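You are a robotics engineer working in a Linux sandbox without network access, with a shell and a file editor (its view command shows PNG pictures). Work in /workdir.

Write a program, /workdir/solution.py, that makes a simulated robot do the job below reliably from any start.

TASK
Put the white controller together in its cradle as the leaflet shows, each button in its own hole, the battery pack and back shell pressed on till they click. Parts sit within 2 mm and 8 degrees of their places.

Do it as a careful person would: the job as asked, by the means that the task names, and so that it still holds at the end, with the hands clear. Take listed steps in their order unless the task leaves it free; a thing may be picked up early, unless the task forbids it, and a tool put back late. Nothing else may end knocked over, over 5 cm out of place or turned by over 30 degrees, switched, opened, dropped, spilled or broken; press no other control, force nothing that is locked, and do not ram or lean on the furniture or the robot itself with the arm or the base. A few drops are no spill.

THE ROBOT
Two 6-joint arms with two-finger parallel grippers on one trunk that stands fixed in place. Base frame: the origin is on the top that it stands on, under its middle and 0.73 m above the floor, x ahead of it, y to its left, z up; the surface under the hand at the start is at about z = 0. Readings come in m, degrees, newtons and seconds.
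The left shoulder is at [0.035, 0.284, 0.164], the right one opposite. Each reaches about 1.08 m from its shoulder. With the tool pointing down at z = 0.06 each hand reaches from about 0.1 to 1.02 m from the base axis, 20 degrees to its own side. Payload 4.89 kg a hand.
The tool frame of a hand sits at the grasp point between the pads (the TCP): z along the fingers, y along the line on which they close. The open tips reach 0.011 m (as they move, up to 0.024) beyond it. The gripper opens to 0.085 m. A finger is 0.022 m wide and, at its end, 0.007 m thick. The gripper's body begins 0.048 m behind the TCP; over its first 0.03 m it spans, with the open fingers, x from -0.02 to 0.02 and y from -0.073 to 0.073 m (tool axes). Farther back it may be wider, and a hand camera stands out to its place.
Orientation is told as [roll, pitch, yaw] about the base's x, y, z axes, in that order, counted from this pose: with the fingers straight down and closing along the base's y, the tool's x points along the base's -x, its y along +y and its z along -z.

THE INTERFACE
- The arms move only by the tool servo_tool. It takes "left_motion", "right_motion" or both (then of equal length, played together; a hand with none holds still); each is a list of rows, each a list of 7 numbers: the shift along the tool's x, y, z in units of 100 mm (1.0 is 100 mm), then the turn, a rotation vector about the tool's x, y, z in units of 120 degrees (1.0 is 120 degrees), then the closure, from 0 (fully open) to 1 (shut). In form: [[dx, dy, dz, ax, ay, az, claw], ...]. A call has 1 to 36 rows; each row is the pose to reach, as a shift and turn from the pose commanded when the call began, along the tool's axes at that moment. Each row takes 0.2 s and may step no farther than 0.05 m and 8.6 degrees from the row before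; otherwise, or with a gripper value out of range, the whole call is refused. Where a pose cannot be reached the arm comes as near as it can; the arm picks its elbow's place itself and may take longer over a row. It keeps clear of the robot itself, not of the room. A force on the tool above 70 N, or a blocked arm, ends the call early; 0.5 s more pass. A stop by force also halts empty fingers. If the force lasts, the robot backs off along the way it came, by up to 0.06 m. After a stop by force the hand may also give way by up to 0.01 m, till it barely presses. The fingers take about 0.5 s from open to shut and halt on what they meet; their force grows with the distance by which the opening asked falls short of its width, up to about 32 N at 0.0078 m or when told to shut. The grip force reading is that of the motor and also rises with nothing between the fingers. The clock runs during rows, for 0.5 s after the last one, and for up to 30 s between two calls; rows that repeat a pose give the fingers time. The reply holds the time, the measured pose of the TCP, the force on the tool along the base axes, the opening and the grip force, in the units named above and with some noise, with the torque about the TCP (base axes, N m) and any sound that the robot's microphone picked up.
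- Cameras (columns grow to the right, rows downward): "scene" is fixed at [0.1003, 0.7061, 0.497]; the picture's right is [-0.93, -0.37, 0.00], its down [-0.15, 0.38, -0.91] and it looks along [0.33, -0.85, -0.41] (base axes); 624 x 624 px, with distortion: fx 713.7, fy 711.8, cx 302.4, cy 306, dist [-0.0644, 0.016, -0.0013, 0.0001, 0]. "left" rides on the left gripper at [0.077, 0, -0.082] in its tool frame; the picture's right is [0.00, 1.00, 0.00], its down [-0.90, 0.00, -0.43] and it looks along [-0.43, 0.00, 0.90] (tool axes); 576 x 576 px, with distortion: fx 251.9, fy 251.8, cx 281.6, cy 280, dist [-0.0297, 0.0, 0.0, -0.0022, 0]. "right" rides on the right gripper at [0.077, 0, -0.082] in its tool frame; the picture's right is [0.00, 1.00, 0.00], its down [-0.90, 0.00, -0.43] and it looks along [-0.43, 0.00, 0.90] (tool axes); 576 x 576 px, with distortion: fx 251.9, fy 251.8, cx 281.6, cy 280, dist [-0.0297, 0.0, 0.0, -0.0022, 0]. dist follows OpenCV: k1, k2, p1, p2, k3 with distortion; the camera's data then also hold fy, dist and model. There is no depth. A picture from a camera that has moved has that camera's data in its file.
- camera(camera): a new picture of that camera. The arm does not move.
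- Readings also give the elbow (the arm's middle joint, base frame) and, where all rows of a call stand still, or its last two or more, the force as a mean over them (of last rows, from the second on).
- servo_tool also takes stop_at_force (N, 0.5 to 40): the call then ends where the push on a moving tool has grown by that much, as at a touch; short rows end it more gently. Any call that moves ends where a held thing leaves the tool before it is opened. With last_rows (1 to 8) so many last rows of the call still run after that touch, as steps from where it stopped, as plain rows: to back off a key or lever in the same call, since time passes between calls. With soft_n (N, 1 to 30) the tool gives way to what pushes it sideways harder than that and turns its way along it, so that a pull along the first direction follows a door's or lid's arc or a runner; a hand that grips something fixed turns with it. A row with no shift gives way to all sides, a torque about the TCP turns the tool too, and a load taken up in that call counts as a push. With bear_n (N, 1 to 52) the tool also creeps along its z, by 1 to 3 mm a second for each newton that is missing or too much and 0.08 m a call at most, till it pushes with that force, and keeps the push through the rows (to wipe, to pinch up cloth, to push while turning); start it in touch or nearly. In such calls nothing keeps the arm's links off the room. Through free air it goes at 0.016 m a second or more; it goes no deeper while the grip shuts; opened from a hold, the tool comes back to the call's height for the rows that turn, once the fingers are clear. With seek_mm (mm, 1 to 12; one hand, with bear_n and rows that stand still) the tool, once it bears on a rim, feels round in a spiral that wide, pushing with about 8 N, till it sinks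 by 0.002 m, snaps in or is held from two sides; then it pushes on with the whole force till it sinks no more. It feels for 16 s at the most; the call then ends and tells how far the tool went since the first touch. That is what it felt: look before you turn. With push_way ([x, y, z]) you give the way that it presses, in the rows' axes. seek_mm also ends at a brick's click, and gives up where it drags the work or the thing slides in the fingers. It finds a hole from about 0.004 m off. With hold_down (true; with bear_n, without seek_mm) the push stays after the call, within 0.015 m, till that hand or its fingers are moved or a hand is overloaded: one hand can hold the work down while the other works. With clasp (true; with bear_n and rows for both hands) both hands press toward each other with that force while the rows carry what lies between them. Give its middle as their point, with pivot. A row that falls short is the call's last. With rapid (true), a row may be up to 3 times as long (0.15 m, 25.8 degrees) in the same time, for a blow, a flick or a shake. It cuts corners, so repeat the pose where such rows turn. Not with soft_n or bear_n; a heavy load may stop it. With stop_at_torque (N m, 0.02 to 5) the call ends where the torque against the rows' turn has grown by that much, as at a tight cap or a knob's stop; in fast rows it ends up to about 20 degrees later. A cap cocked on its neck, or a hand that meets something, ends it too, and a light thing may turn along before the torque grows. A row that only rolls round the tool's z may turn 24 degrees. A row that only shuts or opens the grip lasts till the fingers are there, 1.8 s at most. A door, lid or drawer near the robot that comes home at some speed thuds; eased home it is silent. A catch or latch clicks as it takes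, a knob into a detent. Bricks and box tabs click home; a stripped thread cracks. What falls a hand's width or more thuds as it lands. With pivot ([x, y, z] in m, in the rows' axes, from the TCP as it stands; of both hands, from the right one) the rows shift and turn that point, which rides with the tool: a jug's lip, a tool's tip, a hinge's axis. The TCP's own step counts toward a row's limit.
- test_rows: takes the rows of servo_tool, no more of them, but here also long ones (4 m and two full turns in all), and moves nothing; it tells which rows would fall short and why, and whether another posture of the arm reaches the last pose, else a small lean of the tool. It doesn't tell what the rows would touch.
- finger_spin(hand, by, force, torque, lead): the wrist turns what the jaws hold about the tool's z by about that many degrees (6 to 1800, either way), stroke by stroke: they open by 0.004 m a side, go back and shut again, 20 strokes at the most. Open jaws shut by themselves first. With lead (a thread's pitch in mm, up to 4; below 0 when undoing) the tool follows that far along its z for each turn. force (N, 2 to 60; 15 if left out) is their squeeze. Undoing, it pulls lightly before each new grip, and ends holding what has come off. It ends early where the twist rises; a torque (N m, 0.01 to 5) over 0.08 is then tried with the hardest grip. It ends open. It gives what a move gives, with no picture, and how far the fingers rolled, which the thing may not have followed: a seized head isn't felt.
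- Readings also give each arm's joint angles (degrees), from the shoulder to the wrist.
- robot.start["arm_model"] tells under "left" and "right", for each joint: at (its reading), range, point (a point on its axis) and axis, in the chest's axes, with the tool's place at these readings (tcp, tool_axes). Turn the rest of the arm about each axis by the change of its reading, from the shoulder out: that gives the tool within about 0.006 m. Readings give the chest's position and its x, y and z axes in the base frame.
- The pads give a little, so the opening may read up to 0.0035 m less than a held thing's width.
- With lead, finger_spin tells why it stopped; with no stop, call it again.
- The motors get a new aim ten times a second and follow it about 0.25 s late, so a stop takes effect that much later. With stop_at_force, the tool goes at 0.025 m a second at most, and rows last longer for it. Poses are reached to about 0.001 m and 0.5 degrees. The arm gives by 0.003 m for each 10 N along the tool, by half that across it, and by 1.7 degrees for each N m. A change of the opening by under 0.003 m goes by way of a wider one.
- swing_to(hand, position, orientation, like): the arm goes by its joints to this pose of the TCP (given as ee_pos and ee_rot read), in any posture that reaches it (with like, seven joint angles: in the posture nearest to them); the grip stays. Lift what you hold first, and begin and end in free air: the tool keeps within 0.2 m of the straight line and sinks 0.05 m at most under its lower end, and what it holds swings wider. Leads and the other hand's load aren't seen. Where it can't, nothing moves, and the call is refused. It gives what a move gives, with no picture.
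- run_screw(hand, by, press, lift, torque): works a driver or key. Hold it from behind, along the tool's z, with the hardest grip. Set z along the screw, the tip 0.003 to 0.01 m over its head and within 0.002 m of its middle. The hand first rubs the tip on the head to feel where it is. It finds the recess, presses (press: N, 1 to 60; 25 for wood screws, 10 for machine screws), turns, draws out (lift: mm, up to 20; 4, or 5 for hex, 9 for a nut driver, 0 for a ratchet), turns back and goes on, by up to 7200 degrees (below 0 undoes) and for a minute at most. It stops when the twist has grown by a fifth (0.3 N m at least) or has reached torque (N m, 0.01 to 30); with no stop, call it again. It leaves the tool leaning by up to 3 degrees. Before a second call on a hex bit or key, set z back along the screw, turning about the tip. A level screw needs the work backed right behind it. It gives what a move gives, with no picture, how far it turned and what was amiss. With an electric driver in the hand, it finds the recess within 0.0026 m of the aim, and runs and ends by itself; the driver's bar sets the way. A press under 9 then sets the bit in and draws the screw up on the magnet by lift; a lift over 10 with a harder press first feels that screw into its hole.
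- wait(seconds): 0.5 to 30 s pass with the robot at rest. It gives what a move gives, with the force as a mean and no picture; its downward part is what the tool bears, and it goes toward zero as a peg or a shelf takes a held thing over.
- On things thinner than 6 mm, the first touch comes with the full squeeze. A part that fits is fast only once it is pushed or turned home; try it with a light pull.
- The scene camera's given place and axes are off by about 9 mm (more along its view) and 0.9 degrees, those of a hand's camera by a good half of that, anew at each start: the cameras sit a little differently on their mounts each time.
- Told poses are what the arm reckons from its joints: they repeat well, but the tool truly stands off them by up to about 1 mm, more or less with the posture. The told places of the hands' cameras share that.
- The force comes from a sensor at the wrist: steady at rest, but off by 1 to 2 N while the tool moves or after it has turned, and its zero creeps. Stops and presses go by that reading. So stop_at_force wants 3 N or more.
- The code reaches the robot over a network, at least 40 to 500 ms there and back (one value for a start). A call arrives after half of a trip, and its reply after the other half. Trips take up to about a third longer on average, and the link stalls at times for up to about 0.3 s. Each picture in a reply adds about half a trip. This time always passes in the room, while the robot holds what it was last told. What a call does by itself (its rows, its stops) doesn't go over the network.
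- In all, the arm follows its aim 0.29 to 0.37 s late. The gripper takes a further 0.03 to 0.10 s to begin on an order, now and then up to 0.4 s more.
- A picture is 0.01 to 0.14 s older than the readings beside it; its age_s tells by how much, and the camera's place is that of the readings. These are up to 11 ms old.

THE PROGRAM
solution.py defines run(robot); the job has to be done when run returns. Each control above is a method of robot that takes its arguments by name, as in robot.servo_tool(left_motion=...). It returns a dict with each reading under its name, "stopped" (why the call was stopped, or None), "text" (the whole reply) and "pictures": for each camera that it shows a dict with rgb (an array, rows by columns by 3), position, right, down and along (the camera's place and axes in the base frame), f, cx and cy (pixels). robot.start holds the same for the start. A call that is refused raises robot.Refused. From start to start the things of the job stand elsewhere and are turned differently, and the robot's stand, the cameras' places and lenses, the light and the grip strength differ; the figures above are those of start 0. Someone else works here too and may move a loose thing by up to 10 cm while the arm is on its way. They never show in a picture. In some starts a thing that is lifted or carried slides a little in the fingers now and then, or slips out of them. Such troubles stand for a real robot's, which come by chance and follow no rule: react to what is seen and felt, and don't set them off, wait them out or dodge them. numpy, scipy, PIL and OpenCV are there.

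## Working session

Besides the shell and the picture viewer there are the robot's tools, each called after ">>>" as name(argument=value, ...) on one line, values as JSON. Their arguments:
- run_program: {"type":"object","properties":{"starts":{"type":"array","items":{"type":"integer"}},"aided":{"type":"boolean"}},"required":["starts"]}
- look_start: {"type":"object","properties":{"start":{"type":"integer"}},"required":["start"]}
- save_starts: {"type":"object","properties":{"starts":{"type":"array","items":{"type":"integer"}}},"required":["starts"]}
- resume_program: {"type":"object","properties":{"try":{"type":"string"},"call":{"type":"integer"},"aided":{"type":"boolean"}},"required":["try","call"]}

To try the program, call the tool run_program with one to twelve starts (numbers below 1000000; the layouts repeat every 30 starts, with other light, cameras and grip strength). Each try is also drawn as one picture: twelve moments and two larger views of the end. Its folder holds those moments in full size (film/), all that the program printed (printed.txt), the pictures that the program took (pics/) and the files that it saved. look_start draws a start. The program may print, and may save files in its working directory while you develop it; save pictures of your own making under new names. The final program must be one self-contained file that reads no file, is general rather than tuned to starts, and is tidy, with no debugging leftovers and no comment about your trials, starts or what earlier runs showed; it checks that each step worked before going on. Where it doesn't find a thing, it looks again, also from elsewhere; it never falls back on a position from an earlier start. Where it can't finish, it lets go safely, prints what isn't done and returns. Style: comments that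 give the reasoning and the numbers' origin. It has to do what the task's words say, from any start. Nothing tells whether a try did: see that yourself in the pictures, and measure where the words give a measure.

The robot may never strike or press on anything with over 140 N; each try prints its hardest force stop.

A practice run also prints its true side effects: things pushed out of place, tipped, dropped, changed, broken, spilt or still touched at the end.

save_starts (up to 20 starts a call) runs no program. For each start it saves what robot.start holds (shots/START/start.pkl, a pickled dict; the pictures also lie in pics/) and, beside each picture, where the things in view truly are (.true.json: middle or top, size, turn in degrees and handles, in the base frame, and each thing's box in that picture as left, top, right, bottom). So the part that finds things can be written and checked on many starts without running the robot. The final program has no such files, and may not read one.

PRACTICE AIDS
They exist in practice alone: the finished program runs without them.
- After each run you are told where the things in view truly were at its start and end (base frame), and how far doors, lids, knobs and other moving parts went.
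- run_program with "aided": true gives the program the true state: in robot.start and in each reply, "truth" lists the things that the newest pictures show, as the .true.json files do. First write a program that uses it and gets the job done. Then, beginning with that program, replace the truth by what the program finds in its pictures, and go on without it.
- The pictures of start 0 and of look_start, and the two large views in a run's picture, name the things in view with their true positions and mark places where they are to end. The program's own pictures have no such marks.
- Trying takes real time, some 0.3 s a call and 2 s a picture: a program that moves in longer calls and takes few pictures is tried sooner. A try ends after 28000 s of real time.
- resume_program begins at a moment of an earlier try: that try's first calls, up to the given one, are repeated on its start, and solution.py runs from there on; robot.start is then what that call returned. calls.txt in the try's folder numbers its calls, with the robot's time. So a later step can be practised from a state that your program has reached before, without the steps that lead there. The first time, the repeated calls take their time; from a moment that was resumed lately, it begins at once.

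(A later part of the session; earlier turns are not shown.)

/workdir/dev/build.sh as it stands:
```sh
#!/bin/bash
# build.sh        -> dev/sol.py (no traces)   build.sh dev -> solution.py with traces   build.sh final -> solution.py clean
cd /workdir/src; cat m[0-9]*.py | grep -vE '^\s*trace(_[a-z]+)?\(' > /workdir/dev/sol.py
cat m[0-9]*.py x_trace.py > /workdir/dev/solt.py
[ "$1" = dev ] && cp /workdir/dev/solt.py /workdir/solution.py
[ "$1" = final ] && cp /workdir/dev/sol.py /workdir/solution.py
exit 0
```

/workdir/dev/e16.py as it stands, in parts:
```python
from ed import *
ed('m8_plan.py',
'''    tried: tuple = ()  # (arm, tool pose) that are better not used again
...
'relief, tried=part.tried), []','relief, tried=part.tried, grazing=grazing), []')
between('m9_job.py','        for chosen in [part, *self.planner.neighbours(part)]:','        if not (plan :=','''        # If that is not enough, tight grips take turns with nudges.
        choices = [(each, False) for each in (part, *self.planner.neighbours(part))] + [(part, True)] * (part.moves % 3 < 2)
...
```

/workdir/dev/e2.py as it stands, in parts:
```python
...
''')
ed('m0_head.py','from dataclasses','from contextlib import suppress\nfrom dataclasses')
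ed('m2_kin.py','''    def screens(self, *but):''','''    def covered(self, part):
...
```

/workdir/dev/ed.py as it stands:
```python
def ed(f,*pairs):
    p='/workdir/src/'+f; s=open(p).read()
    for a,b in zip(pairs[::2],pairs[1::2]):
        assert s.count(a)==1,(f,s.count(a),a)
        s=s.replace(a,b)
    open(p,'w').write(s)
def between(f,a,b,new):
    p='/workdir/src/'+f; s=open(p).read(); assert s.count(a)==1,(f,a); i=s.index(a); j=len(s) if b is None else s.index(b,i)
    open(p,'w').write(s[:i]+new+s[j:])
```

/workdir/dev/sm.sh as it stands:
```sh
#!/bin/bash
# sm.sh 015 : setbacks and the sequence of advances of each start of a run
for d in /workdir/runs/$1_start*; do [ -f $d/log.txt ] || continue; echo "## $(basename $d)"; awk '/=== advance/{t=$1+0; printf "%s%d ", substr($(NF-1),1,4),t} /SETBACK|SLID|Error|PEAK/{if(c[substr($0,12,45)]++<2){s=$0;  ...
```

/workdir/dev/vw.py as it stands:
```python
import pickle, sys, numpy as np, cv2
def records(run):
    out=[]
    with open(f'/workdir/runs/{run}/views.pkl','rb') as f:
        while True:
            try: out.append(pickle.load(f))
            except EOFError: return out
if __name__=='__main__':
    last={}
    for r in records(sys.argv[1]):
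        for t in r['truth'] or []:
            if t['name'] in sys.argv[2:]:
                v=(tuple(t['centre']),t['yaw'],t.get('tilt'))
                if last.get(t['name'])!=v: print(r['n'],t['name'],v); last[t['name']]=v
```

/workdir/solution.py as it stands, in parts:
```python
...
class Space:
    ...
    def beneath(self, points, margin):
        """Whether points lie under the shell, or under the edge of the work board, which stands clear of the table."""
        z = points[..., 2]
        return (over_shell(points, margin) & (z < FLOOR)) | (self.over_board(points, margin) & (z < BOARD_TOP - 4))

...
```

>>> run_program(starts=[99,100,102,103,104,105,108], aided=true)

```text
start 99: the program ran to its end; ended at 1324 s after 606 calls; force stops 0; side effects: none; picture: runs/030_start99/film.png
truly, at the start (base frame, m): orange button middle [0.401, -0.019, 0.023], turned -102.0 degrees; teal button middle [0.331, 0.124, 0.023], turned 77.0 degrees; purple button middle [0.206, -0.133, 0.009], turned 29.0 degrees; pink button middle [0.243, 0.202, 0.023], turned -179.0 degrees; thumb stick middle [0.226, 0.144, 0.028], turned 35.0 degrees; thumb stick middle [0.505, -0.034, 0.014], turned -10.0 degrees; cross pad middle [0.461, 0.076, 0.023], turned -32.0 degrees; rumble motor middle [0.384, 0.14, 0.023], turned -94.0 degrees; rumble motor middle [0.459, 0.173, 0.023], turned -180.0 degrees; shoulder key middle [0.307, 0.042, 0.02], turned -72.0 degrees; shoulder key middle [0.304, -0.412, 0.02], turned 77.0 degrees; circuit board middle [0.447, -0.115, 0.029], turned -90.0 degrees; battery pack middle [0.219, -0.211, 0.019], turned 0.0 degrees; back shell middle [0.421, -0.34, 0.026], turned -47.0 degrees; controller leaflet middle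 [0.63, -0.115, 0.133], turned -90.0 degrees; green work board middle [0.355, -0.115, 0.019], turned -90.0 degrees
truly, at the end (base frame, m): back shell middle [0.317, -0.114, 0.058], turned -90.0 degrees; front shell middle [0.317, -0.114, 0.041], turned -90.0 degrees; green work board middle [0.355, -0.115, 0.019], turned -90.0 degrees; controller leaflet middle [0.63, -0.115, 0.133], turned -90.0 degrees
Setback: the shoulder key has left the fingers.
Setback: the fingers shut to 0 mm, not on the shoulder key's 29.
Setback: the rumble motor has left the fingers.
Setback: the shoulder key has left the fingers.
Setback: the fingers shut to 13 mm, not on the shoulder key's 9.
The controller is put together.

start 100: the program ran to its end; ended at 913 s after 502 calls; force stops 0; side effects: none; picture: runs/030_start100/film.png
truly, at the start (base frame, m): orange button middle [0.198, -0.116, 0.006], turned -82.0 degrees; teal button middle [0.167, 0.104, 0.009], turned 88.0 degrees; purple button middle [0.193, 0.225, 0.009], turned -120.0 degrees; pink button middle [0.232, -0.059, 0.023], turned -111.0 degrees; thumb stick middle [0.363, 0.117, 0.028], turned 51.0 degrees; thumb stick middle [0.39, 0.271, 0.014], turned 80.0 degrees; cross pad middle [0.428, 0.217, 0.023], turned -128.0 degrees; rumble motor middle [0.523, 0.154, 0.009], turned 8.0 degrees; rumble motor middle [0.184, -0.056, 0.009], turned -5.0 degrees; shoulder key middle [0.193, 0.017, 0.006], turned 119.0 degrees; shoulder key middle [0.291, -0.407, 0.006], turned -163.0 degrees; circuit board middle [0.447, -0.065, 0.029], turned -90.0 degrees; battery pack middle [0.218, -0.274, 0.019], turned -34.0 degrees; back shell middle [0.415, -0.294, 0.026], turned -70.0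 degrees; controller leaflet middle [0.625, -0.068, 0.133], turned -91.0 degrees; green work board middle [0.355, -0.065, 0.019], turned -90.0 degrees
truly, at the end (base frame, m): back shell middle [0.316, -0.065, 0.058], turned -90.0 degrees; front shell middle [0.316, -0.065, 0.041], turned -89.0 degrees; green work board middle [0.355, -0.065, 0.019], turned -90.0 degrees; controller leaflet middle [0.625, -0.068, 0.133], turned -91.0 degrees
Setback: the rumble motor has left the fingers.
The controller is put together.

start 102: the program ran to its end; ended at 931 s after 480 calls; force stops 0; side effects: none; picture: runs/030_start102/film.png
truly, at the start (base frame, m): orange button middle [0.221, 0.23, 0.023], turned 144.0 degrees; teal button middle [0.103, 0.185, 0.009], turned 143.0 degrees; purple button middle [0.413, -0.018, 0.006], turned -82.0 degrees; pink button middle [0.19, -0.133, 0.023], turned 134.0 degrees; thumb stick middle [0.266, 0.294, 0.028], turned 165.0 degrees; thumb stick middle [0.33, 0.09, 0.028], turned -23.0 degrees; cross pad middle [0.165, 0.257, 0.023], turned 69.0 degrees; rumble motor middle [0.423, 0.131, 0.009], turned -179.0 degrees; rumble motor middle [0.305, -0.13, 0.023], turned -45.0 degrees; shoulder key middle [0.393, -0.204, 0.02], turned 143.0 degrees; shoulder key middle [0.132, 0.02, 0.02], turned -13.0 degrees; circuit board middle [0.347, -0.015, 0.029], turned -90.0 degrees; battery pack middle [0.199, -0.312, 0.019], turned -95.0 degrees; back shell middle [0.316, -0.309, 0.026], turned -7.0 degrees; controller leaflet middle [0.53, -0.015, 0.133], turned -90.0 degrees; green work board middle [0.255, -0.015, 0.019], turned -90.0 degrees
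truly, at the end (base frame, m): shoulder key middle [0.273, 0.034, 0.039], turned -90.0 degrees; shoulder key middle [0.275, -0.062, 0.039], turned -90.0 degrees; back shell middle [0.216, -0.015, 0.058], turned -90.0 degrees; controller leaflet middle [0.53, -0.015, 0.133], turned -90.0 degrees; front shell middle [0.216, -0.015, 0.041], turned -89.0 degrees; green work board middle [0.255, -0.015, 0.019], turned -90.0 degrees
The controller is put together.

start 103: the program ran to its end; ended at 974 s after 497 calls; force stops 0; side effects: none; picture: runs/030_start103/film.png
truly, at the start (base frame, m): orange button middle [0.474, 0.17, 0.023], turned -159.0 degrees; teal button middle [0.322, 0.323, 0.009], turned 35.0 degrees; purple button middle [0.506, 0.163, 0.009], turned -19.0 degrees; pink button middle [0.196, 0.237, 0.009], turned 51.0 degrees; thumb stick middle [0.206, -0.071, 0.014], turned 139.0 degrees; thumb stick middle [0.193, 0.147, 0.014], turned -53.0 degrees; cross pad middle [0.377, 0.325, 0.009], turned -154.0 degrees; rumble motor middle [0.454, 0.267, 0.023], turned 133.0 degrees; rumble motor middle [0.257, 0.325, 0.009], turned 143.0 degrees; shoulder key middle [0.266, -0.028, 0.02], turned 75.0 degrees; shoulder key middle [0.174, 0.026, 0.004], turned -116.0 degrees; circuit board middle [0.447, -0.015, 0.029], turned -90.0 degrees; battery pack middle [0.231, -0.168, 0.019], turned -93.0 degrees; back shell middle [0.375, -0.2, 0.026], turned 89.0 degrees; controller leaflet middle [0.63, -0.015, 0.133], turned -90.0 degrees; front shell middle [0.316, -0.015, 0.041], turned -90.0 degrees
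truly, at the end (base frame, m): shoulder key middle [0.374, -0.063, 0.039], turned -91.0 degrees; back shell middle [0.316, -0.015, 0.058], turned -90.0 degrees; green work board middle [0.355, -0.015, 0.019], turned -90.0 degrees; front shell middle [0.316, -0.015, 0.041], turned -90.0 degrees; controller leaflet middle [0.63, -0.015, 0.133], turned -90.0 degrees
The controller is put together.

start 104: the program ran to its end; ended at 863 s after 471 calls; force stops 0; side effects: none; picture: runs/030_start104/film.png
truly, at the start (base frame, m): orange button middle [0.194, 0.281, 0.009], turned -164.0 degrees; teal button middle [0.259, 0.273, 0.023], turned 104.0 degrees; purple button middle [0.418, 0.183, 0.023], turned 132.0 degrees; pink button middle [0.472, 0.254, 0.023], turned 107.0 degrees; thumb stick middle [0.306, 0.198, 0.028], turned -48.0 degrees; thumb stick middle [0.197, 0.207, 0.014], turned -21.0 degrees; cross pad middle [0.181, 0.094, 0.009], turned 162.0 degrees; rumble motor middle [0.268, 0.384, 0.023], turned -15.0 degrees; rumble motor middle [0.384, 0.257, 0.023], turned -22.0 degrees; shoulder key middle [0.477, -0.088, 0.02], turned -90.0 degrees; shoulder key middle [0.221, -0.259, 0.006], turned 50.0 degrees; circuit board middle [0.447, 0.085, 0.029], turned -90.0 degrees; battery pack middle [0.224, -0.005, 0.019], turned 118.0 degrees; back shell middle [0.382, -0.12, 0.026], turned -90.0 degrees; controller leaflet middle [0.616, 0.105, 0.133], turned -90.0 degrees; front shell middle [0.316, 0.085, 0.041], turned -90.0 degrees
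truly, at the end (base frame, m): back shell middle [0.316, 0.084, 0.058], turned -90.0 degrees; front shell middle [0.316, 0.084, 0.041], turned -91.0 degrees; green work board middle [0.355, 0.085, 0.019], turned -90.0 degrees; controller leaflet middle [0.616, 0.105, 0.133], turned -90.0 degrees
The controller is put together.

start 105: the program ran to its end; ended at 881 s after 481 calls; force stops 0; side effects: none; picture: runs/030_start105/film.png
truly, at the start (base frame, m): orange button middle [0.399, 0.091, 0.023], turned -117.0 degrees; teal button middle [0.397, 0.241, 0.023], turned 84.0 degrees; purple button middle [0.22, 0.319, 0.009], turned -52.0 degrees; pink button middle [0.36, 0.133, 0.023], turned -179.0 degrees; thumb stick middle [0.188, 0.137, 0.028], turned 165.0 degrees; thumb stick middle [0.412, 0.204, 0.028], turned 81.0 degrees; cross pad middle [0.342, 0.292, 0.023], turned 64.0 degrees; rumble motor middle [0.143, 0.218, 0.009], turned 101.0 degrees; rumble motor middle [0.116, -0.044, 0.009], turned 96.0 degrees; shoulder key middle [0.116, 0.019, 0.006], turned -92.0 degrees; shoulder key middle [0.138, -0.235, 0.006], turned -18.0 degrees; circuit board middle [0.397, -0.015, 0.029], turned -90.0 degrees; battery pack middle [0.134, -0.145, 0.005], turned -134.0 degrees; back shell middle [0.344, -0.304, 0.026], turned -34.0 degrees; controller leaflet middle [0.581, -0.066, 0.133], turned -90.0 degrees; green work board middle [0.305, -0.015, 0.019], turned -90.0 degrees
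truly, at the end (base frame, m): shoulder key middle [0.324, 0.033, 0.039], turned -90.0 degrees; shoulder key middle [0.324, -0.063, 0.039], turned -90.0 degrees; back shell middle [0.266, -0.015, 0.058], turned -90.0 degrees; front shell middle [0.266, -0.015, 0.041], turned -90.0 degrees; green work board middle [0.305, -0.015, 0.019], turned -90.0 degrees; controller leaflet middle [0.581, -0.066, 0.133], turned -90.0 degrees
The controller is put together.

start 108: the program ran to its end; ended at 1206 s after 596 calls; force stops 0; side effects: none; picture: runs/030_start108/film.png
truly, at the start (base frame, m): orange button middle [0.24, 0.137, 0.023], turned 66.0 degrees; teal button middle [0.333, 0.166, 0.023], turned 128.0 degrees; purple button middle [0.128, 0.138, 0.009], turned -169.0 degrees; pink button middle [0.375, 0.14, 0.023], turned 26.0 degrees; thumb stick middle [0.358, 0.298, 0.028], turned -81.0 degrees; thumb stick middle [0.148, 0.123, 0.011], turned 1.0 degrees; cross pad middle [0.265, 0.366, 0.014], turned 143.0 degrees; rumble motor middle [0.442, -0.116, 0.023], turned -58.0 degrees; rumble motor middle [0.183, -0.023, 0.023], turned 6.0 degrees; shoulder key middle [0.155, -0.102, 0.004], turned 90.0 degrees; shoulder key middle [0.421, -0.226, 0.02], turned -148.0 degrees; circuit board middle [0.397, 0.035, 0.029], turned -90.0 degrees; battery pack middle [0.169, -0.166, 0.019], turned -17.0 degrees; back shell middle [0.319, -0.129, 0.026], turned -7.0 degrees; controller leaflet middle [0.564, 0.138, 0.133], turned -91.0 degrees; green work board middle [0.305, 0.035, 0.019], turned -90.0 degrees
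truly, at the end (base frame, m): shoulder key middle [0.325, -0.012, 0.039], turned -89.0 degrees; back shell middle [0.266, 0.035, 0.058], turned -90.0 degrees; controller leaflet middle [0.564, 0.138, 0.133], turned -91.0 degrees; front shell middle [0.266, 0.035, 0.041], turned -89.0 degrees; green work board middle [0.305, 0.035, 0.019], turned -90.0 degrees
Setback: the orange button no longer lies as it did.
Setback: the orange button is not where it was seen.
The controller is put together.
```

```bash
cd /workdir && (cd dev; python ver.py 030 | sed 's/\/0\/0//g; s/\/1\/0//g'); dev/sm.sh 030 | grep -A12 start99 | cut -c1-200
```

```text
30_start100 14 147 but 0.8 but 0.5 but 0.5 but 0.8/2/0 sti 1.1 sti 0.1 pad 0.5 key 1.0 key 1.0 mot 1.0/0/-1 mot 0.9/109/-1 boa 0.5/0/-1 pac 0.6/0/-1 she 1.0/0/-1 snaps 2
30_start102 14 138 but 0.8 but 0.5 but 0.6 but 0.6 sti 0.7 sti 0.1 pad 0.5/0/-1 key 0.2/0/-1 key 0.2/0/-1 mot 0.9/0/-1 mot 1.0/180/-1 boa 1.4/0/-1 pac 1.5/0/-1 she 1.4/0/-1 snaps 2
30_start103 14 145 but 0.6 but 0.6 but 0.6 but 0.6 sti 0.4 sti 0.4 pad 0.4 key 0.0/0/-1 key 1.0 mot 1.3 mot 0.7 boa 0.4 pac 0.6 she 1.0 snaps 2
30_start104 14 129 but 0.7 but 0.8/2/0 but 0.6 but 0.4 sti 1.0 sti 0.3 pad 0.7 key 0.2 key 1.0 mot 1.0 mot 0.9/0/1 boa 0.5 pac 0.6/0/1 she 1.0/0/1 snaps 2
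30_start105 14 137 but 0.6 but 0.4 but 0.6 but 0.6/2/0 sti 1.2 sti 0.4 pad 0.4/0/1 key 0.0 key 0.0 mot 0.7 mot 1.3 boa 0.4 pac 0.6 she 1.0 snaps 2
30_start108 14 173 but 0.8 but 0.5 but 0.5 but 0.8 sti 0.3 sti 0.1 pad 0.5/0/1 key 0.2 key 0.8 mot 0.9/0/-1 mot 0.9/0/-1 boa 1.5/0/-1 pac 1.6 she 1.0/0/-1 snaps 2
030_start99 14 183 but 0.4 but 1.1/2/0 but 0.4 but 0.4 sti 1.2 sti 1.1 pad 0.6 key 0.0/0/-1 mot 1.2/113/0 mot 0.7 key 0.0/0/1 boa 0.4 pac 0.6 she 1.0 snaps 2
## 030_start99
teal76 pink144 purp200 oran253 thum310 thum368 cros417 shou484 shou533 
    572 !!! SETBACK the shoulder key has left the fingers
shou595 shou644 
    672 !!! SETBACK the fingers shut to 0 mm, not on the shoulder key's 29
rumb679 
    704 !!! SETBACK the rumble motor has left the fingers
rumb725 rumb764 shou809 
    850 !!! SETBACK the shoulder key has left the fingers
shou905 
    980 !!! SETBACK the fingers shut to 13 mm, not on the shoulder key's 9
shou991 shou1000 shou1051 shou1093 circ1147 batt1196 back1252 back1294 [press] 
   1324 END PEAK MB 588 cpu 230
```

```bash
cd /workdir && dev/build.sh final && python -c "import solution" && diff dev/final_v1.py solution.py | grep '^>' | cut -c3- ; awk 'length>120' solution.py | wc -l; grep -n "trace(\|trace_\|truth\|open(\|pickle" solution.py; md5sum solution.py; cp solution.py dev/final_v2.py
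```

```text
   part that lies the wrong way up is first stood on a free place of the work board,
   and one that reaches under the shell is drawn out sideways before it is lifted.
def over_shell(points, margin=0.0):
    """Whether points lie within the shell's outline, seen from above."""
    return SHELL_FLOOR.distance(points * (1, 1, 0) + (0, 0, FLOOR - 1)) < margin
    def over_board(self, points, margin=0.0):
        return BOARD.distance(placed(inv(self.board), points) * (1, 1, 0) + (0, 0, 1)) < margin

    def beneath(self, points, margin):
        """Whether points lie under the shell, or under the edge of the work board, which stands clear of the table."""
        z = points[..., 2]
        return (over_shell(points, margin) & (z < FLOOR)) | (self.over_board(points, margin) & (z < BOARD_TOP - 4))

                    on_board = space.over_board(part.middle[None]).any()
        for each, tool in site.tried:
    def way_out(self, part, arm, pose):
        """The shift that draws a gripped part from under the shell or the board, lest it lift them; or None."""
        points = placed(pose, part.kind.skin)
        in_a_hole = over_shell(part.kind.middle(pose)) and points[:, 2].max() > FLOOR
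        if in_a_hole or not self.space.beneath(points, 2.0).any():
            return None
        relief, ways = self.space.relief(part), []
        for yaw in range(0, 360, 15):
            steps = np.array([shift(*point_of(turn("z", yaw), (far, 0, 1))) for far in range(2, 62, 2)])
            steps = steps[:1 + self.space.beneath(placed(steps, points), 4.0).any(1).sum()]
            rooms = np.array([HOLDERS.distance(placed(inv(self.space.board) @ steps, points)).min(1),
                              relief.room(steps @ arm.pose, arm.hand.finger_points, 0.5),
                              relief.room(steps @ arm.pose, arm.hand.body_points, 6.0)])
            ways.append((len(steps) - 5 * rooms.clip(-3, 0).sum(), steps[-1]))  # short, and rubbing on nothing
        return min(ways, key=lambda way: way[0])[1]

        # It may have been moved meanwhile. The arms may also disagree by a few mm, so each setback allows one more.
        if matcher.agreement(fit.pose) < 0.1 or fit.score < 0.35 or norm(moved) > 2.5 + part.setbacks:
        in_hand = shift(miss[0], 0, miss[2]) @ inv(stance.tool) @ part.pose  # the pads centre it
        if (way_out := self.planner.way_out(part, arm, arm.pose @ in_hand)) is not None:
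            if rig.slide(arm, way_out @ arm.pose, 3.0, stop_at_force=8.0)["stopped"]:
                rig.fingers(arm, stance.opening)
                raise Setback(f"the {kind.name} does not come out from under the front shell")
        part.in_hand, part.pose, part.seat, arm.load = in_hand, None, None, part
                print(f"Setback: {setback}.")
0
a8c70e2ce03a2ad01dabc6a4253c3bad  solution.py
```

```bash
cd /workdir/dev && python - <<'E'
from ed import ed
ed('m9_job.py', 'does not come out from under the front shell")', 'does not come out from under the shell or the board")')
ed('m0_head.py', '''   and one that reaches under the shell is drawn out sideways before it is lifted.
''', '''   and one that reaches under the shell or the board is drawn out before it is lifted.
''')
ed('m8_plan.py', '''self.space.beneath(points, 2.0).any():
''', '''self.space.beneath(points, 2.0).any():  # its place may be off by that much
''', '''        for yaw in range(0, 360, 15):
            steps =''', '''        for yaw in range(0, 360, 15):  # each way runs 1 mm above the ground, until the part is 4 mm clear
            steps =''')
E
./build.sh final; cd ..; python -c "import solution"; awk 'length>120' solution.py | wc -l; md5sum solution.py; cp solution.py dev/final_v2.py; cd runs/025_start28/pics; python ../../../dev/show.py /tmp/s.png 471_right.png -b 130 0 500 360 -s 1.5 -r -c 1
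```

```text
0
83ec91c2fe824d1b547329f1fdb20a87  solution.py
```

View /tmp/s.png

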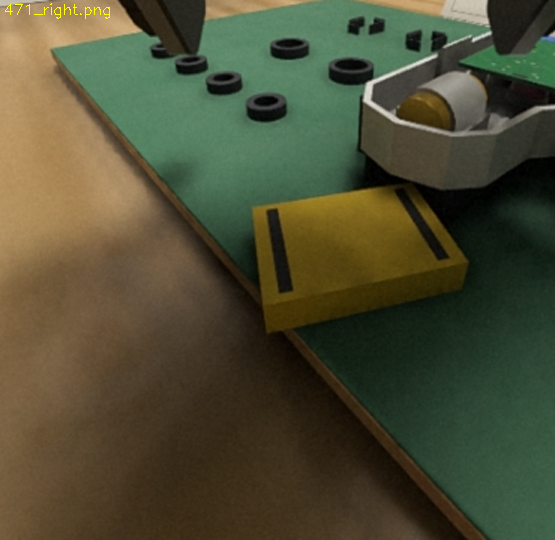

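>>> run_program(starts=[109,110,111,112,113])

```text
start 109: the program ran to its end; ended at 850 s after 476 calls; force stops 0; side effects: none; picture: runs/031_start109/film.png
truly, at the start (base frame, m): orange button middle [0.121, -0.095, 0.009], turned -118.0 degrees; purple button middle [0.312, -0.068, 0.023], turned -161.0 degrees; pink button middle [0.349, 0.079, 0.023], turned 63.0 degrees; thumb stick middle [0.241, 0.188, 0.028], turned 47.0 degrees; thumb stick middle [0.429, 0.154, 0.028], turned -75.0 degrees; cross pad middle [0.443, 0.231, 0.023], turned -99.0 degrees; rumble motor middle [0.179, 0.063, 0.023], turned -7.0 degrees; rumble motor middle [0.135, -0.018, 0.009], turned -128.0 degrees; shoulder key middle [0.247, -0.117, 0.02], turned -54.0 degrees; shoulder key middle [0.457, -0.039, 0.006], turned 117.0 degrees; circuit board middle [0.397, 0.035, 0.029], turned -90.0 degrees; battery pack middle [0.193, -0.117, 0.019], turned 92.0 degrees; back shell middle [0.356, -0.262, 0.026], turned 31.0 degrees; controller leaflet middle [0.58, 0.035, 0.133], turned -90.0 degrees; front shell middle [0.266, 0.035, 0.041], turned -90.0 degrees; green work board middle [0.305, 0.035, 0.019], turned -90.0 degrees
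truly, at the end (base frame, m): shoulder key middle [0.325, -0.012, 0.039], turned -89.0 degrees; shoulder key middle [0.324, 0.084, 0.039], turned -89.0 degrees; back shell middle [0.267, 0.035, 0.058], turned -89.0 degrees; front shell middle [0.267, 0.035, 0.041], turned -89.0 degrees; green work board middle [0.305, 0.035, 0.019], turned -90.0 degrees; controller leaflet middle [0.58, 0.035, 0.133], turned -90.0 degrees
Setback: the rumble motor has left the fingers.
The controller is put together.

start 110: the program ran to its end; ended at 920 s after 469 calls; force stops 0; side effects: none; picture: runs/031_start110/film.png
truly, at the start (base frame, m): purple button middle [0.383, -0.245, 0.023], turned -48.0 degrees; pink button middle [0.265, 0.229, 0.009], turned 117.0 degrees; thumb stick middle [0.284, -0.315, 0.028], turned 34.0 degrees; thumb stick middle [0.205, 0.122, 0.014], turned 155.0 degrees; cross pad middle [0.24, 0.183, 0.023], turned 80.0 degrees; rumble motor middle [0.48, 0.064, 0.023], turned 57.0 degrees; rumble motor middle [0.531, 0.125, 0.009], turned -3.0 degrees; shoulder key middle [0.312, 0.029, 0.02], turned -116.0 degrees; shoulder key middle [0.175, -0.23, 0.006], turned 124.0 degrees; circuit board middle [0.447, -0.115, 0.029], turned -90.0 degrees; battery pack middle [0.322, -0.247, 0.019], turned 6.0 degrees; back shell middle [0.418, -0.4, 0.026], turned 56.0 degrees; controller leaflet middle [0.627, -0.126, 0.133], turned -91.0 degrees
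truly, at the end (base frame, m): shoulder key middle [0.375, -0.163, 0.039], turned -90.0 degrees; shoulder key middle [0.374, -0.067, 0.039], turned -90.0 degrees; back shell middle [0.317, -0.115, 0.058], turned -90.0 degrees; front shell middle [0.317, -0.115, 0.041], turned -90.0 degrees; green work board middle [0.355, -0.115, 0.019], turned -90.0 degrees; controller leaflet middle [0.627, -0.126, 0.133], turned -91.0 degrees
Setback: the pink button is not where it was seen.
Setback: the battery pack has left the fingers.
The controller is put together.

start 111: the program ran to its end; ended at 991 s after 561 calls; force stops 0; side effects: none; picture: runs/031_start111/film.png
truly, at the start (base frame, m): pink button middle [0.364, 0.162, 0.023], turned 150.0 degrees; thumb stick middle [0.195, 0.28, 0.011], turned 117.0 degrees; thumb stick middle [0.416, 0.256, 0.028], turned -55.0 degrees; cross pad middle [0.348, 0.325, 0.009], turned 117.0 degrees; rumble motor middle [0.269, 0.32, 0.009], turned 113.0 degrees; rumble motor middle [0.218, 0.121, 0.023], turned -174.0 degrees; shoulder key middle [0.193, -0.261, 0.006], turned -178.0 degrees; shoulder key middle [0.197, 0.051, 0.006], turned -26.0 degrees; circuit board middle [0.447, -0.015, 0.029], turned -90.0 degrees; battery pack middle [0.337, -0.12, 0.019], turned -16.0 degrees; back shell middle [0.402, -0.239, 0.026], turned 93.0 degrees; controller leaflet middle [0.611, -0.066, 0.133], turned -90.0 degrees; green work board middle [0.355, -0.015, 0.019], turned -90.0 degrees; front shell middle [0.316, -0.015, 0.041], turned -90.0 degrees
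truly, at the end (base frame, m): shoulder key middle [0.374, -0.063, 0.039], turned -90.0 degrees; back shell middle [0.316, -0.014, 0.058], turned -90.0 degrees; green work board middle [0.355, -0.015, 0.019], turned -90.0 degrees; front shell middle [0.316, -0.014, 0.041], turned -90.0 degrees; controller leaflet middle [0.611, -0.066, 0.133], turned -90.0 degrees
Setback: the orange button has left the fingers.
Setback: the circuit board has left the fingers.
The controller is put together.

start 112: the program ran to its end; ended at 982 s after 573 calls; force stops 0; side effects: none; picture: runs/031_start112/film.png
truly, at the start (base frame, m): orange button middle [0.201, 0.038, 0.006], turned -95.0 degrees; teal button middle [0.354, 0.207, 0.023], turned -19.0 degrees; purple button middle [0.194, 0.326, 0.009], turned -109.0 degrees; pink button middle [0.274, 0.183, 0.023], turned -43.0 degrees; thumb stick middle [0.271, 0.379, 0.014], turned -100.0 degrees; thumb stick middle [0.218, -0.02, 0.028], turned 148.0 degrees; cross pad middle [0.236, 0.261, 0.023], turned 174.0 degrees; rumble motor middle [0.188, 0.283, 0.009], turned 150.0 degrees; rumble motor middle [0.494, 0.15, 0.023], turned -33.0 degrees; shoulder key middle [0.361, -0.151, 0.02], turned 33.0 degrees; shoulder key middle [0.222, -0.265, 0.02], turned 71.0 degrees; circuit board middle [0.447, 0.035, 0.029], turned -90.0 degrees; battery pack middle [0.4, -0.236, 0.019], turned -135.0 degrees; back shell middle [0.169, -0.154, 0.02], turned -89.0 degrees; controller leaflet middle [0.629, 0.027, 0.133], turned -89.0 degrees
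truly, at the end (base frame, m): thumb stick middle [0.318, 0.056, 0.031], turned 153.0 degrees; back shell middle [0.316, 0.036, 0.058], turned -90.0 degrees; front shell middle [0.316, 0.036, 0.041], turned -90.0 degrees; green work board middle [0.355, 0.035, 0.019], turned -90.0 degrees; controller leaflet middle [0.629, 0.027, 0.133], turned -89.0 degrees
Setback: there is no free way to the purple button.
Setback: the purple button no longer lies as it did.
Setback: the purple button is not where it was seen.
Setback: the battery pack has left the fingers.
The controller is put together.

start 113: the program ran to its end; ended at 846 s after 468 calls; force stops 0; side effects: none; picture: runs/031_start113/film.png
truly, at the start (base frame, m): orange button middle [0.458, 0.202, 0.006], turned -87.0 degrees; teal button middle [0.328, 0.282, 0.023], turned 139.0 degrees; purple button middle [0.133, 0.294, 0.009], turned 179.0 degrees; pink button middle [0.254, 0.187, 0.023], turned 82.0 degrees; thumb stick middle [0.126, 0.234, 0.014], turned 148.0 degrees; thumb stick middle [0.121, 0.07, 0.014], turned 162.0 degrees; cross pad middle [0.188, 0.322, 0.023], turned -156.0 degrees; rumble motor middle [0.429, 0.133, 0.023], turned 131.0 degrees; rumble motor middle [0.384, 0.325, 0.023], turned -157.0 degrees; shoulder key middle [0.125, 0.14, 0.006], turned 120.0 degrees; shoulder key middle [0.214, -0.063, 0.02], turned 31.0 degrees; circuit board middle [0.397, 0.035, 0.029], turned -90.0 degrees; battery pack middle [0.376, -0.064, 0.019], turned -15.0 degrees; back shell middle [0.344, -0.238, 0.026], turned 81.0 degrees; controller leaflet middle [0.58, 0.035, 0.133], turned -90.0 degrees; front shell middle [0.266, 0.035, 0.041], turned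 -90.0 degrees
truly, at the end (base frame, m): orange button middle [0.304, 0.082, 0.036], turned -40.0 degrees; teal button middle [0.29, 0.095, 0.036], turned 72.0 degrees; purple button middle [0.155, 0.386, 0.009], turned 177.0 degrees; pink button middle [0.278, 0.082, 0.036], turned 74.0 degrees; thumb stick middle [0.126, 0.234, 0.014], turned 148.0 degrees; thumb stick middle [0.121, 0.07, 0.014], turned 162.0 degrees; cross pad middle [0.188, 0.322, 0.023], turned -157.0 degrees; rumble motor middle [0.429, 0.133, 0.023], turned 131.0 degrees; rumble motor middle [0.384, 0.325, 0.023], turned -157.0 degrees; shoulder key middle [0.125, 0.14, 0.006], turned 120.0 degrees; shoulder key middle [0.214, -0.063, 0.02], turned 31.0 degrees; circuit board middle [0.397, 0.035, 0.029], turned -90.0 degrees; battery pack middle [0.376, -0.064, 0.019], turned -15.0 degrees; back shell middle [0.344, -0.238, 0.026], turned 81.0 degrees; front shell middle [0.267, 0.036, 0.041], turned -89.0 degrees; green work board middle [0.305, 0.035, 0.019], turned -90.0 degrees
Setback: the fingers shut to 0 mm, not on the purple button's 12.
Setback: the purple button is not where it was seen.
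Setback: the right arm ended 49 mm short: stopped in row 10 (right hand): the arm was blocked (arm near the robot's body); the commanded pose is now the measured one.
Setback: there is no free way to the purple button.
Setback: the fingers met something 33 mm before the purple button.
Setback: there is no free way to the purple button.
Setback: there is no free way to the purple button.
Setback: there is no free way to the purple button.
Setback: there is no free way to the purple button.
Setback: there is no free way to the purple button.
Setback: there is no free way to the purple button.
Setback: there is no free way to the purple button.
Setback: there is no free way to the purple button.
Stopped: there is no free way to the purple button.
Not in place: purple button, thumb stick, thumb stick, cross pad, shoulder key, shoulder key, rumble motor, rumble motor, circuit board, battery pack, back shell
```

View /workdir/runs/031_start113/film.png

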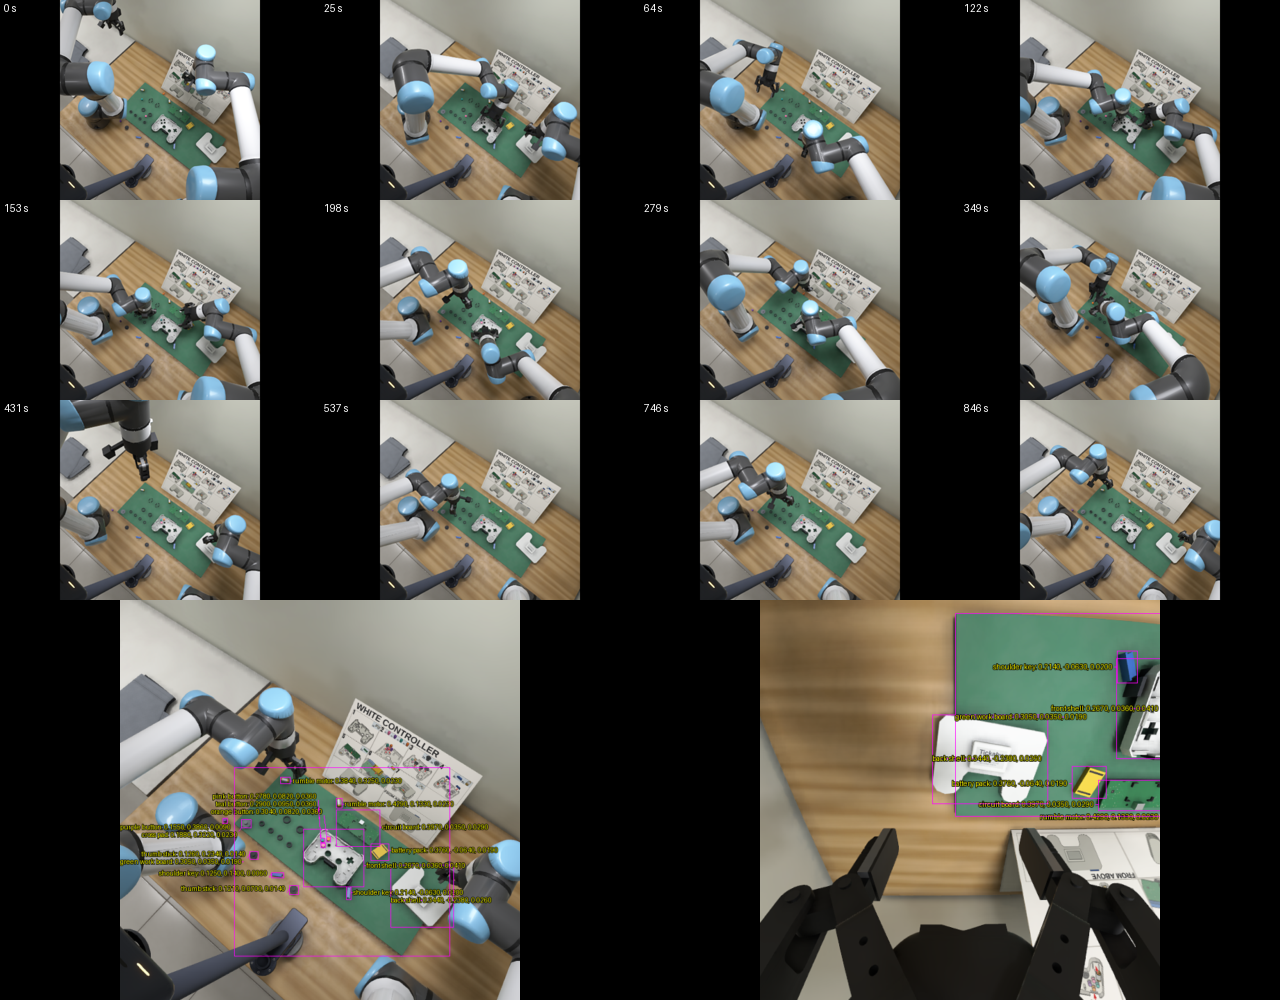

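```bash
cd /workdir && sed -n '1,/^class Relief/p' src/m2_kin.py
```

```text
# -------------------------------------------------------------------------- arms

OPEN = 85
TOOL_DOWN = np.diag([-1.0, 1.0, -1.0, 1.0])
MIRROR = np.diag([1.0, -1.0, 1.0, 1.0])
# Link lengths, from the joints' points in robot.start["arm_model"].
SHOULDER_Z, UPPER_ARM, FOREARM, WRIST_SIDE, WRIST_OUT, WRIST_TO_TCP = 164, 425, 392, 134, 100, 242
# The joints' ranges less a margin. The fifth is also kept 25 degrees from where the
# wrist is singular, as the arm would swing round fast there.
JOINT_LOW = np.array([-165, -90, 8, -60, 25, -170])
JOINT_HIGH = np.array([165, 105, 157, 265, 155, 170])
# The hand camera on its mount, as given; each is calibrated from there.
CAMERA_MOUNT = shift(77, 0, -82) @ turn("y", -25.5) @ turn("z", 90)


def chain(a, b, radius, count):
    """Balls (x, y, z, radius) that fill a link from a to b."""
    a, b = np.asarray(a, float)[..., None, :], np.asarray(b, float)[..., None, :]
    centres = a + (b - a) * np.linspace(0, 1, count)[:, None]
    return np.concatenate([centres, np.full_like(centres[..., :1], radius)], -1)


def ball_gap(A, B):
    """The least gap between two sets of balls, for each posture."""
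    a, b = A[..., :3], B[..., :3]
    square = (a * a).sum(-1)[..., None] + (b * b).sum(-1)[..., None, :] - 2 * a @ b.swapaxes(-1, -2)
    return (np.sqrt(np.maximum(square, 0)) - A[..., 3:] - B[..., None, :, 3]).min((-1, -2))


# The trunk between the arms, in the base frame: foot, bracket and mast.
TRUNK = np.vstack([chain((0, 0, 0), (0, 0, 25), 52, 2), chain((-100, 0, 98), (62, 0, 98), 28, 7),
                   chain((0, 0, 60), (-115, 0, 550), 26, 18)])


class Arm:
    """One arm's readings and kinematics. All poses are in the work frame."""

    def __init__(self, side, start):
        self.side = side
        self.mirror = MIRROR if side == "left" else np.eye(4)  # the left arm mirrors the right
        x, y, _ = np.array(start["arm_model"][side]["point"][0]) * 1000
        self.shoulder = np.array([x, -abs(y), SHOULDER_Z])
        self.frame = np.eye(4)  # the work frame in this arm's own reckoning
        self.mount = CAMERA_MOUNT
        self.white = np.full(3, 180.0)  # how its camera shows the shell's plastic
        self.opening = OPEN  # what the fingers were last told
        self.load = None  # the part in the hand
        self.other = None
        self.read(start)

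    def read(self, reply):
        self.told = shift(*np.array(reply[self.side + "_ee_pos"]) * 1000)
        self.told[:3, :3] = Rotation.from_euler("xyz", reply[self.side + "_ee_rot"], degrees=True).as_matrix()
        self.told = self.told @ TOOL_DOWN
        self.gap = reply[self.side + "_finger_gap"] * 1000
        self.force = np.array(reply[self.side + "_contact_force"])

    @property
    def pose(self):
        return inv(self.frame) @ self.told

    @property
    def hand(self):
        return gripper(int(np.clip(round(self.gap), 0, OPEN)))

    def joints(self, poses):
        """Joint angles for tool poses, elbow up; NaN where there are none."""
        T = self.mirror @ self.frame @ poses
        x, z = T[..., :3, 0], T[..., :3, 2]
        wrist = T[..., :3, 3] - WRIST_TO_TCP * z - self.shoulder
        with np.errstate(invalid="ignore"):
            pan = np.arctan2(wrist[..., 1], wrist[..., 0]) - np.arcsin(WRIST_SIDE / norm(wrist[..., :2], axis=-1))
            ahead = np.stack([np.cos(pan), np.sin(pan), 0 * pan], -1)
            aside = np.cross((0, 0, 1), ahead)
            out = unit(np.cross(z, aside))
            end = wrist - WRIST_OUT * out
            far, high = (end * ahead).sum(-1), end[..., 2]
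            elbow = np.arccos((far ** 2 + high ** 2 - UPPER_ARM ** 2 - FOREARM ** 2) / (2 * UPPER_ARM * FOREARM))
            lift = np.arctan2(far, high) - np.arctan2(FOREARM * np.sin(elbow), UPPER_ARM + FOREARM * np.cos(elbow))
            bend = np.arctan2(out[..., 2], (out * ahead).sum(-1)) + lift + elbow
            swivel = np.arccos((z * aside).sum(-1))
            roll = np.arctan2((x * np.cross(out, z)).sum(-1), -(x * out).sum(-1))
        return np.degrees(np.stack([pan, lift, elbow, bend, swivel, roll], -1))

    def balls(self, poses):
        """Balls round the foot, the long links, the wrist and the hand, as wide as the robot keeps clear."""
        pan, lift, elbow = np.moveaxis(np.radians(self.joints(poses))[..., :3, None], -2, 0)
        T = self.mirror @ self.frame @ poses
        up = np.array([0.0, 0.0, 1.0])
        ahead = np.concatenate([np.cos(pan), np.sin(pan), 0 * pan], -1)
        aside = np.cross(up, ahead)
        a = self.shoulder + 0 * ahead
        b = a + UPPER_ARM * (np.sin(lift) * ahead + np.cos(lift) * up)
        c = b + FOREARM * (np.sin(lift + elbow) * ahead + np.cos(lift + elbow) * up)
        wrist = point_of(T, (0, 0, -WRIST_TO_TCP))

        def on_tool(p, q, radius, count):
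            return chain(point_of(T, p), point_of(T, q), radius, count)

        groups = ([chain(a * (1, 1, 0), a * (1, 1, 0.2), 78, 2), chain(a * (1, 1, 0.5), a, 64, 3)],
                  [chain(a, a + 145 * aside, 82, 5), chain(a + 138 * aside, b + 138 * aside, 64, 12),
                   chain(b + 145 * aside, b, 64, 4), chain(b + 7 * aside, c + 7 * aside, 46, 12)],
                  [chain(c - 10 * aside, c + WRIST_SIDE * aside, 46, 5), chain(c + WRIST_SIDE * aside, wrist, 47, 4)],
                  [on_tool((0, 0, -255), (0, 0, -85), 44, 6), on_tool((0, -52, -62), (0, 52, -62), 26, 4),
                   on_tool((0, -45, -12), (0, 45, -12), 26, 4), on_tool((55, 0, -120), (84, 0, -100), 28, 2)])
        back = inv(self.frame) @ self.mirror
        groups = [np.concatenate(group, -2) for group in groups]
        return [np.concatenate([placed(back, g[..., :3]), g[..., 3:]], -1) for g in groups]

    def gap_to_other(self, poses, other_pose):
        return ball_gap(np.concatenate(self.balls(poses)[1:], -2), np.concatenate(self.other.balls(other_pose)))

    def sweep(self, start, goal):
        """Poses along the straight line, with the last joint turning evenly so that it stays in range."""
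        roll = self.joints(np.array([start, goal]))[:, 5]
        axis = np.cross(start[:3, 2], goal[:3, 2])
        step = np.r_[goal[:3, 3] - start[:3, 3], unit(axis) * arccos(start[:3, 2] @ goal[:3, 2])]
        shares = np.arange(1, 13) / 12
        poses = np.array([twist(step * s, start[:3, 3]) @ start for s in shares])
        return self.rolled(poses, roll[0] + shares * (roll[1] - roll[0]))

    def rolled(self, poses, rolls):
        """The poses with the last joint at these angles; None if one is out of reach."""
        spins = (rolls - self.joints(poses)[:, 5]) * self.mirror[1, 1]
        return None if np.isnan(spins).any() else [T @ turn("z", spin) for T, spin in zip(poses, spins)]

    def rests(self):
        """Poses out of the other arm's way: beside the board, or high above it."""
        return [inv(self.frame) @ self.mirror @ shift(*self.shoulder[:2]) @ turn("z", pan)
                @ shift(far, WRIST_SIDE, high) @ self.mirror @ TOOL_DOWN
                for pan, far, high in ((0, 290, 200), (0, 330, 540), (35, 290, 640))]

    def foreign(self, point):
        """A cost for reaching over to the other arm's side."""
        return float(np.clip(point_of(self.mirror @ self.frame, point)[1] / 60, 0, 4))

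    def effort(self, poses, start=None):
        """Roughly the seconds that it takes to get to each pose."""
        start = self.pose if start is None else start
        roll = abs(self.joints(poses)[..., 5] - self.joints(start)[..., 5])
        return np.maximum(norm(poses[..., :3, 3] - start[..., :3, 3], axis=-1) / 200,
                          np.maximum(roll, angle_between(poses, start)) / 40)


def paced(poses, step, angle=8.0):
    """Rows at an even pace along a way through poses; the first pose is left out."""
    poses = np.array(poses)
    cost = np.maximum(norm(np.diff(poses[:, :3, 3], axis=0), axis=1) / step,
                      angle_between(poses[1:], poses[:-1]) / angle) + 1e-6
    total = np.r_[0, np.cumsum(cost)]
    rows = []
    for s in np.linspace(0, total[-1], int(np.ceil(total[-1])) + 1)[1:]:
        k = min(np.searchsorted(total, s), len(cost)) - 1
        share = (s - total[k]) / cost[k]
        rows.append(twist(difference(poses[k + 1], poses[k]) * share, poses[k, :3, 3]) @ poses[k])
    return np.array(rows)


# -------------------------------------------------------------------- free space

class Relief:
```

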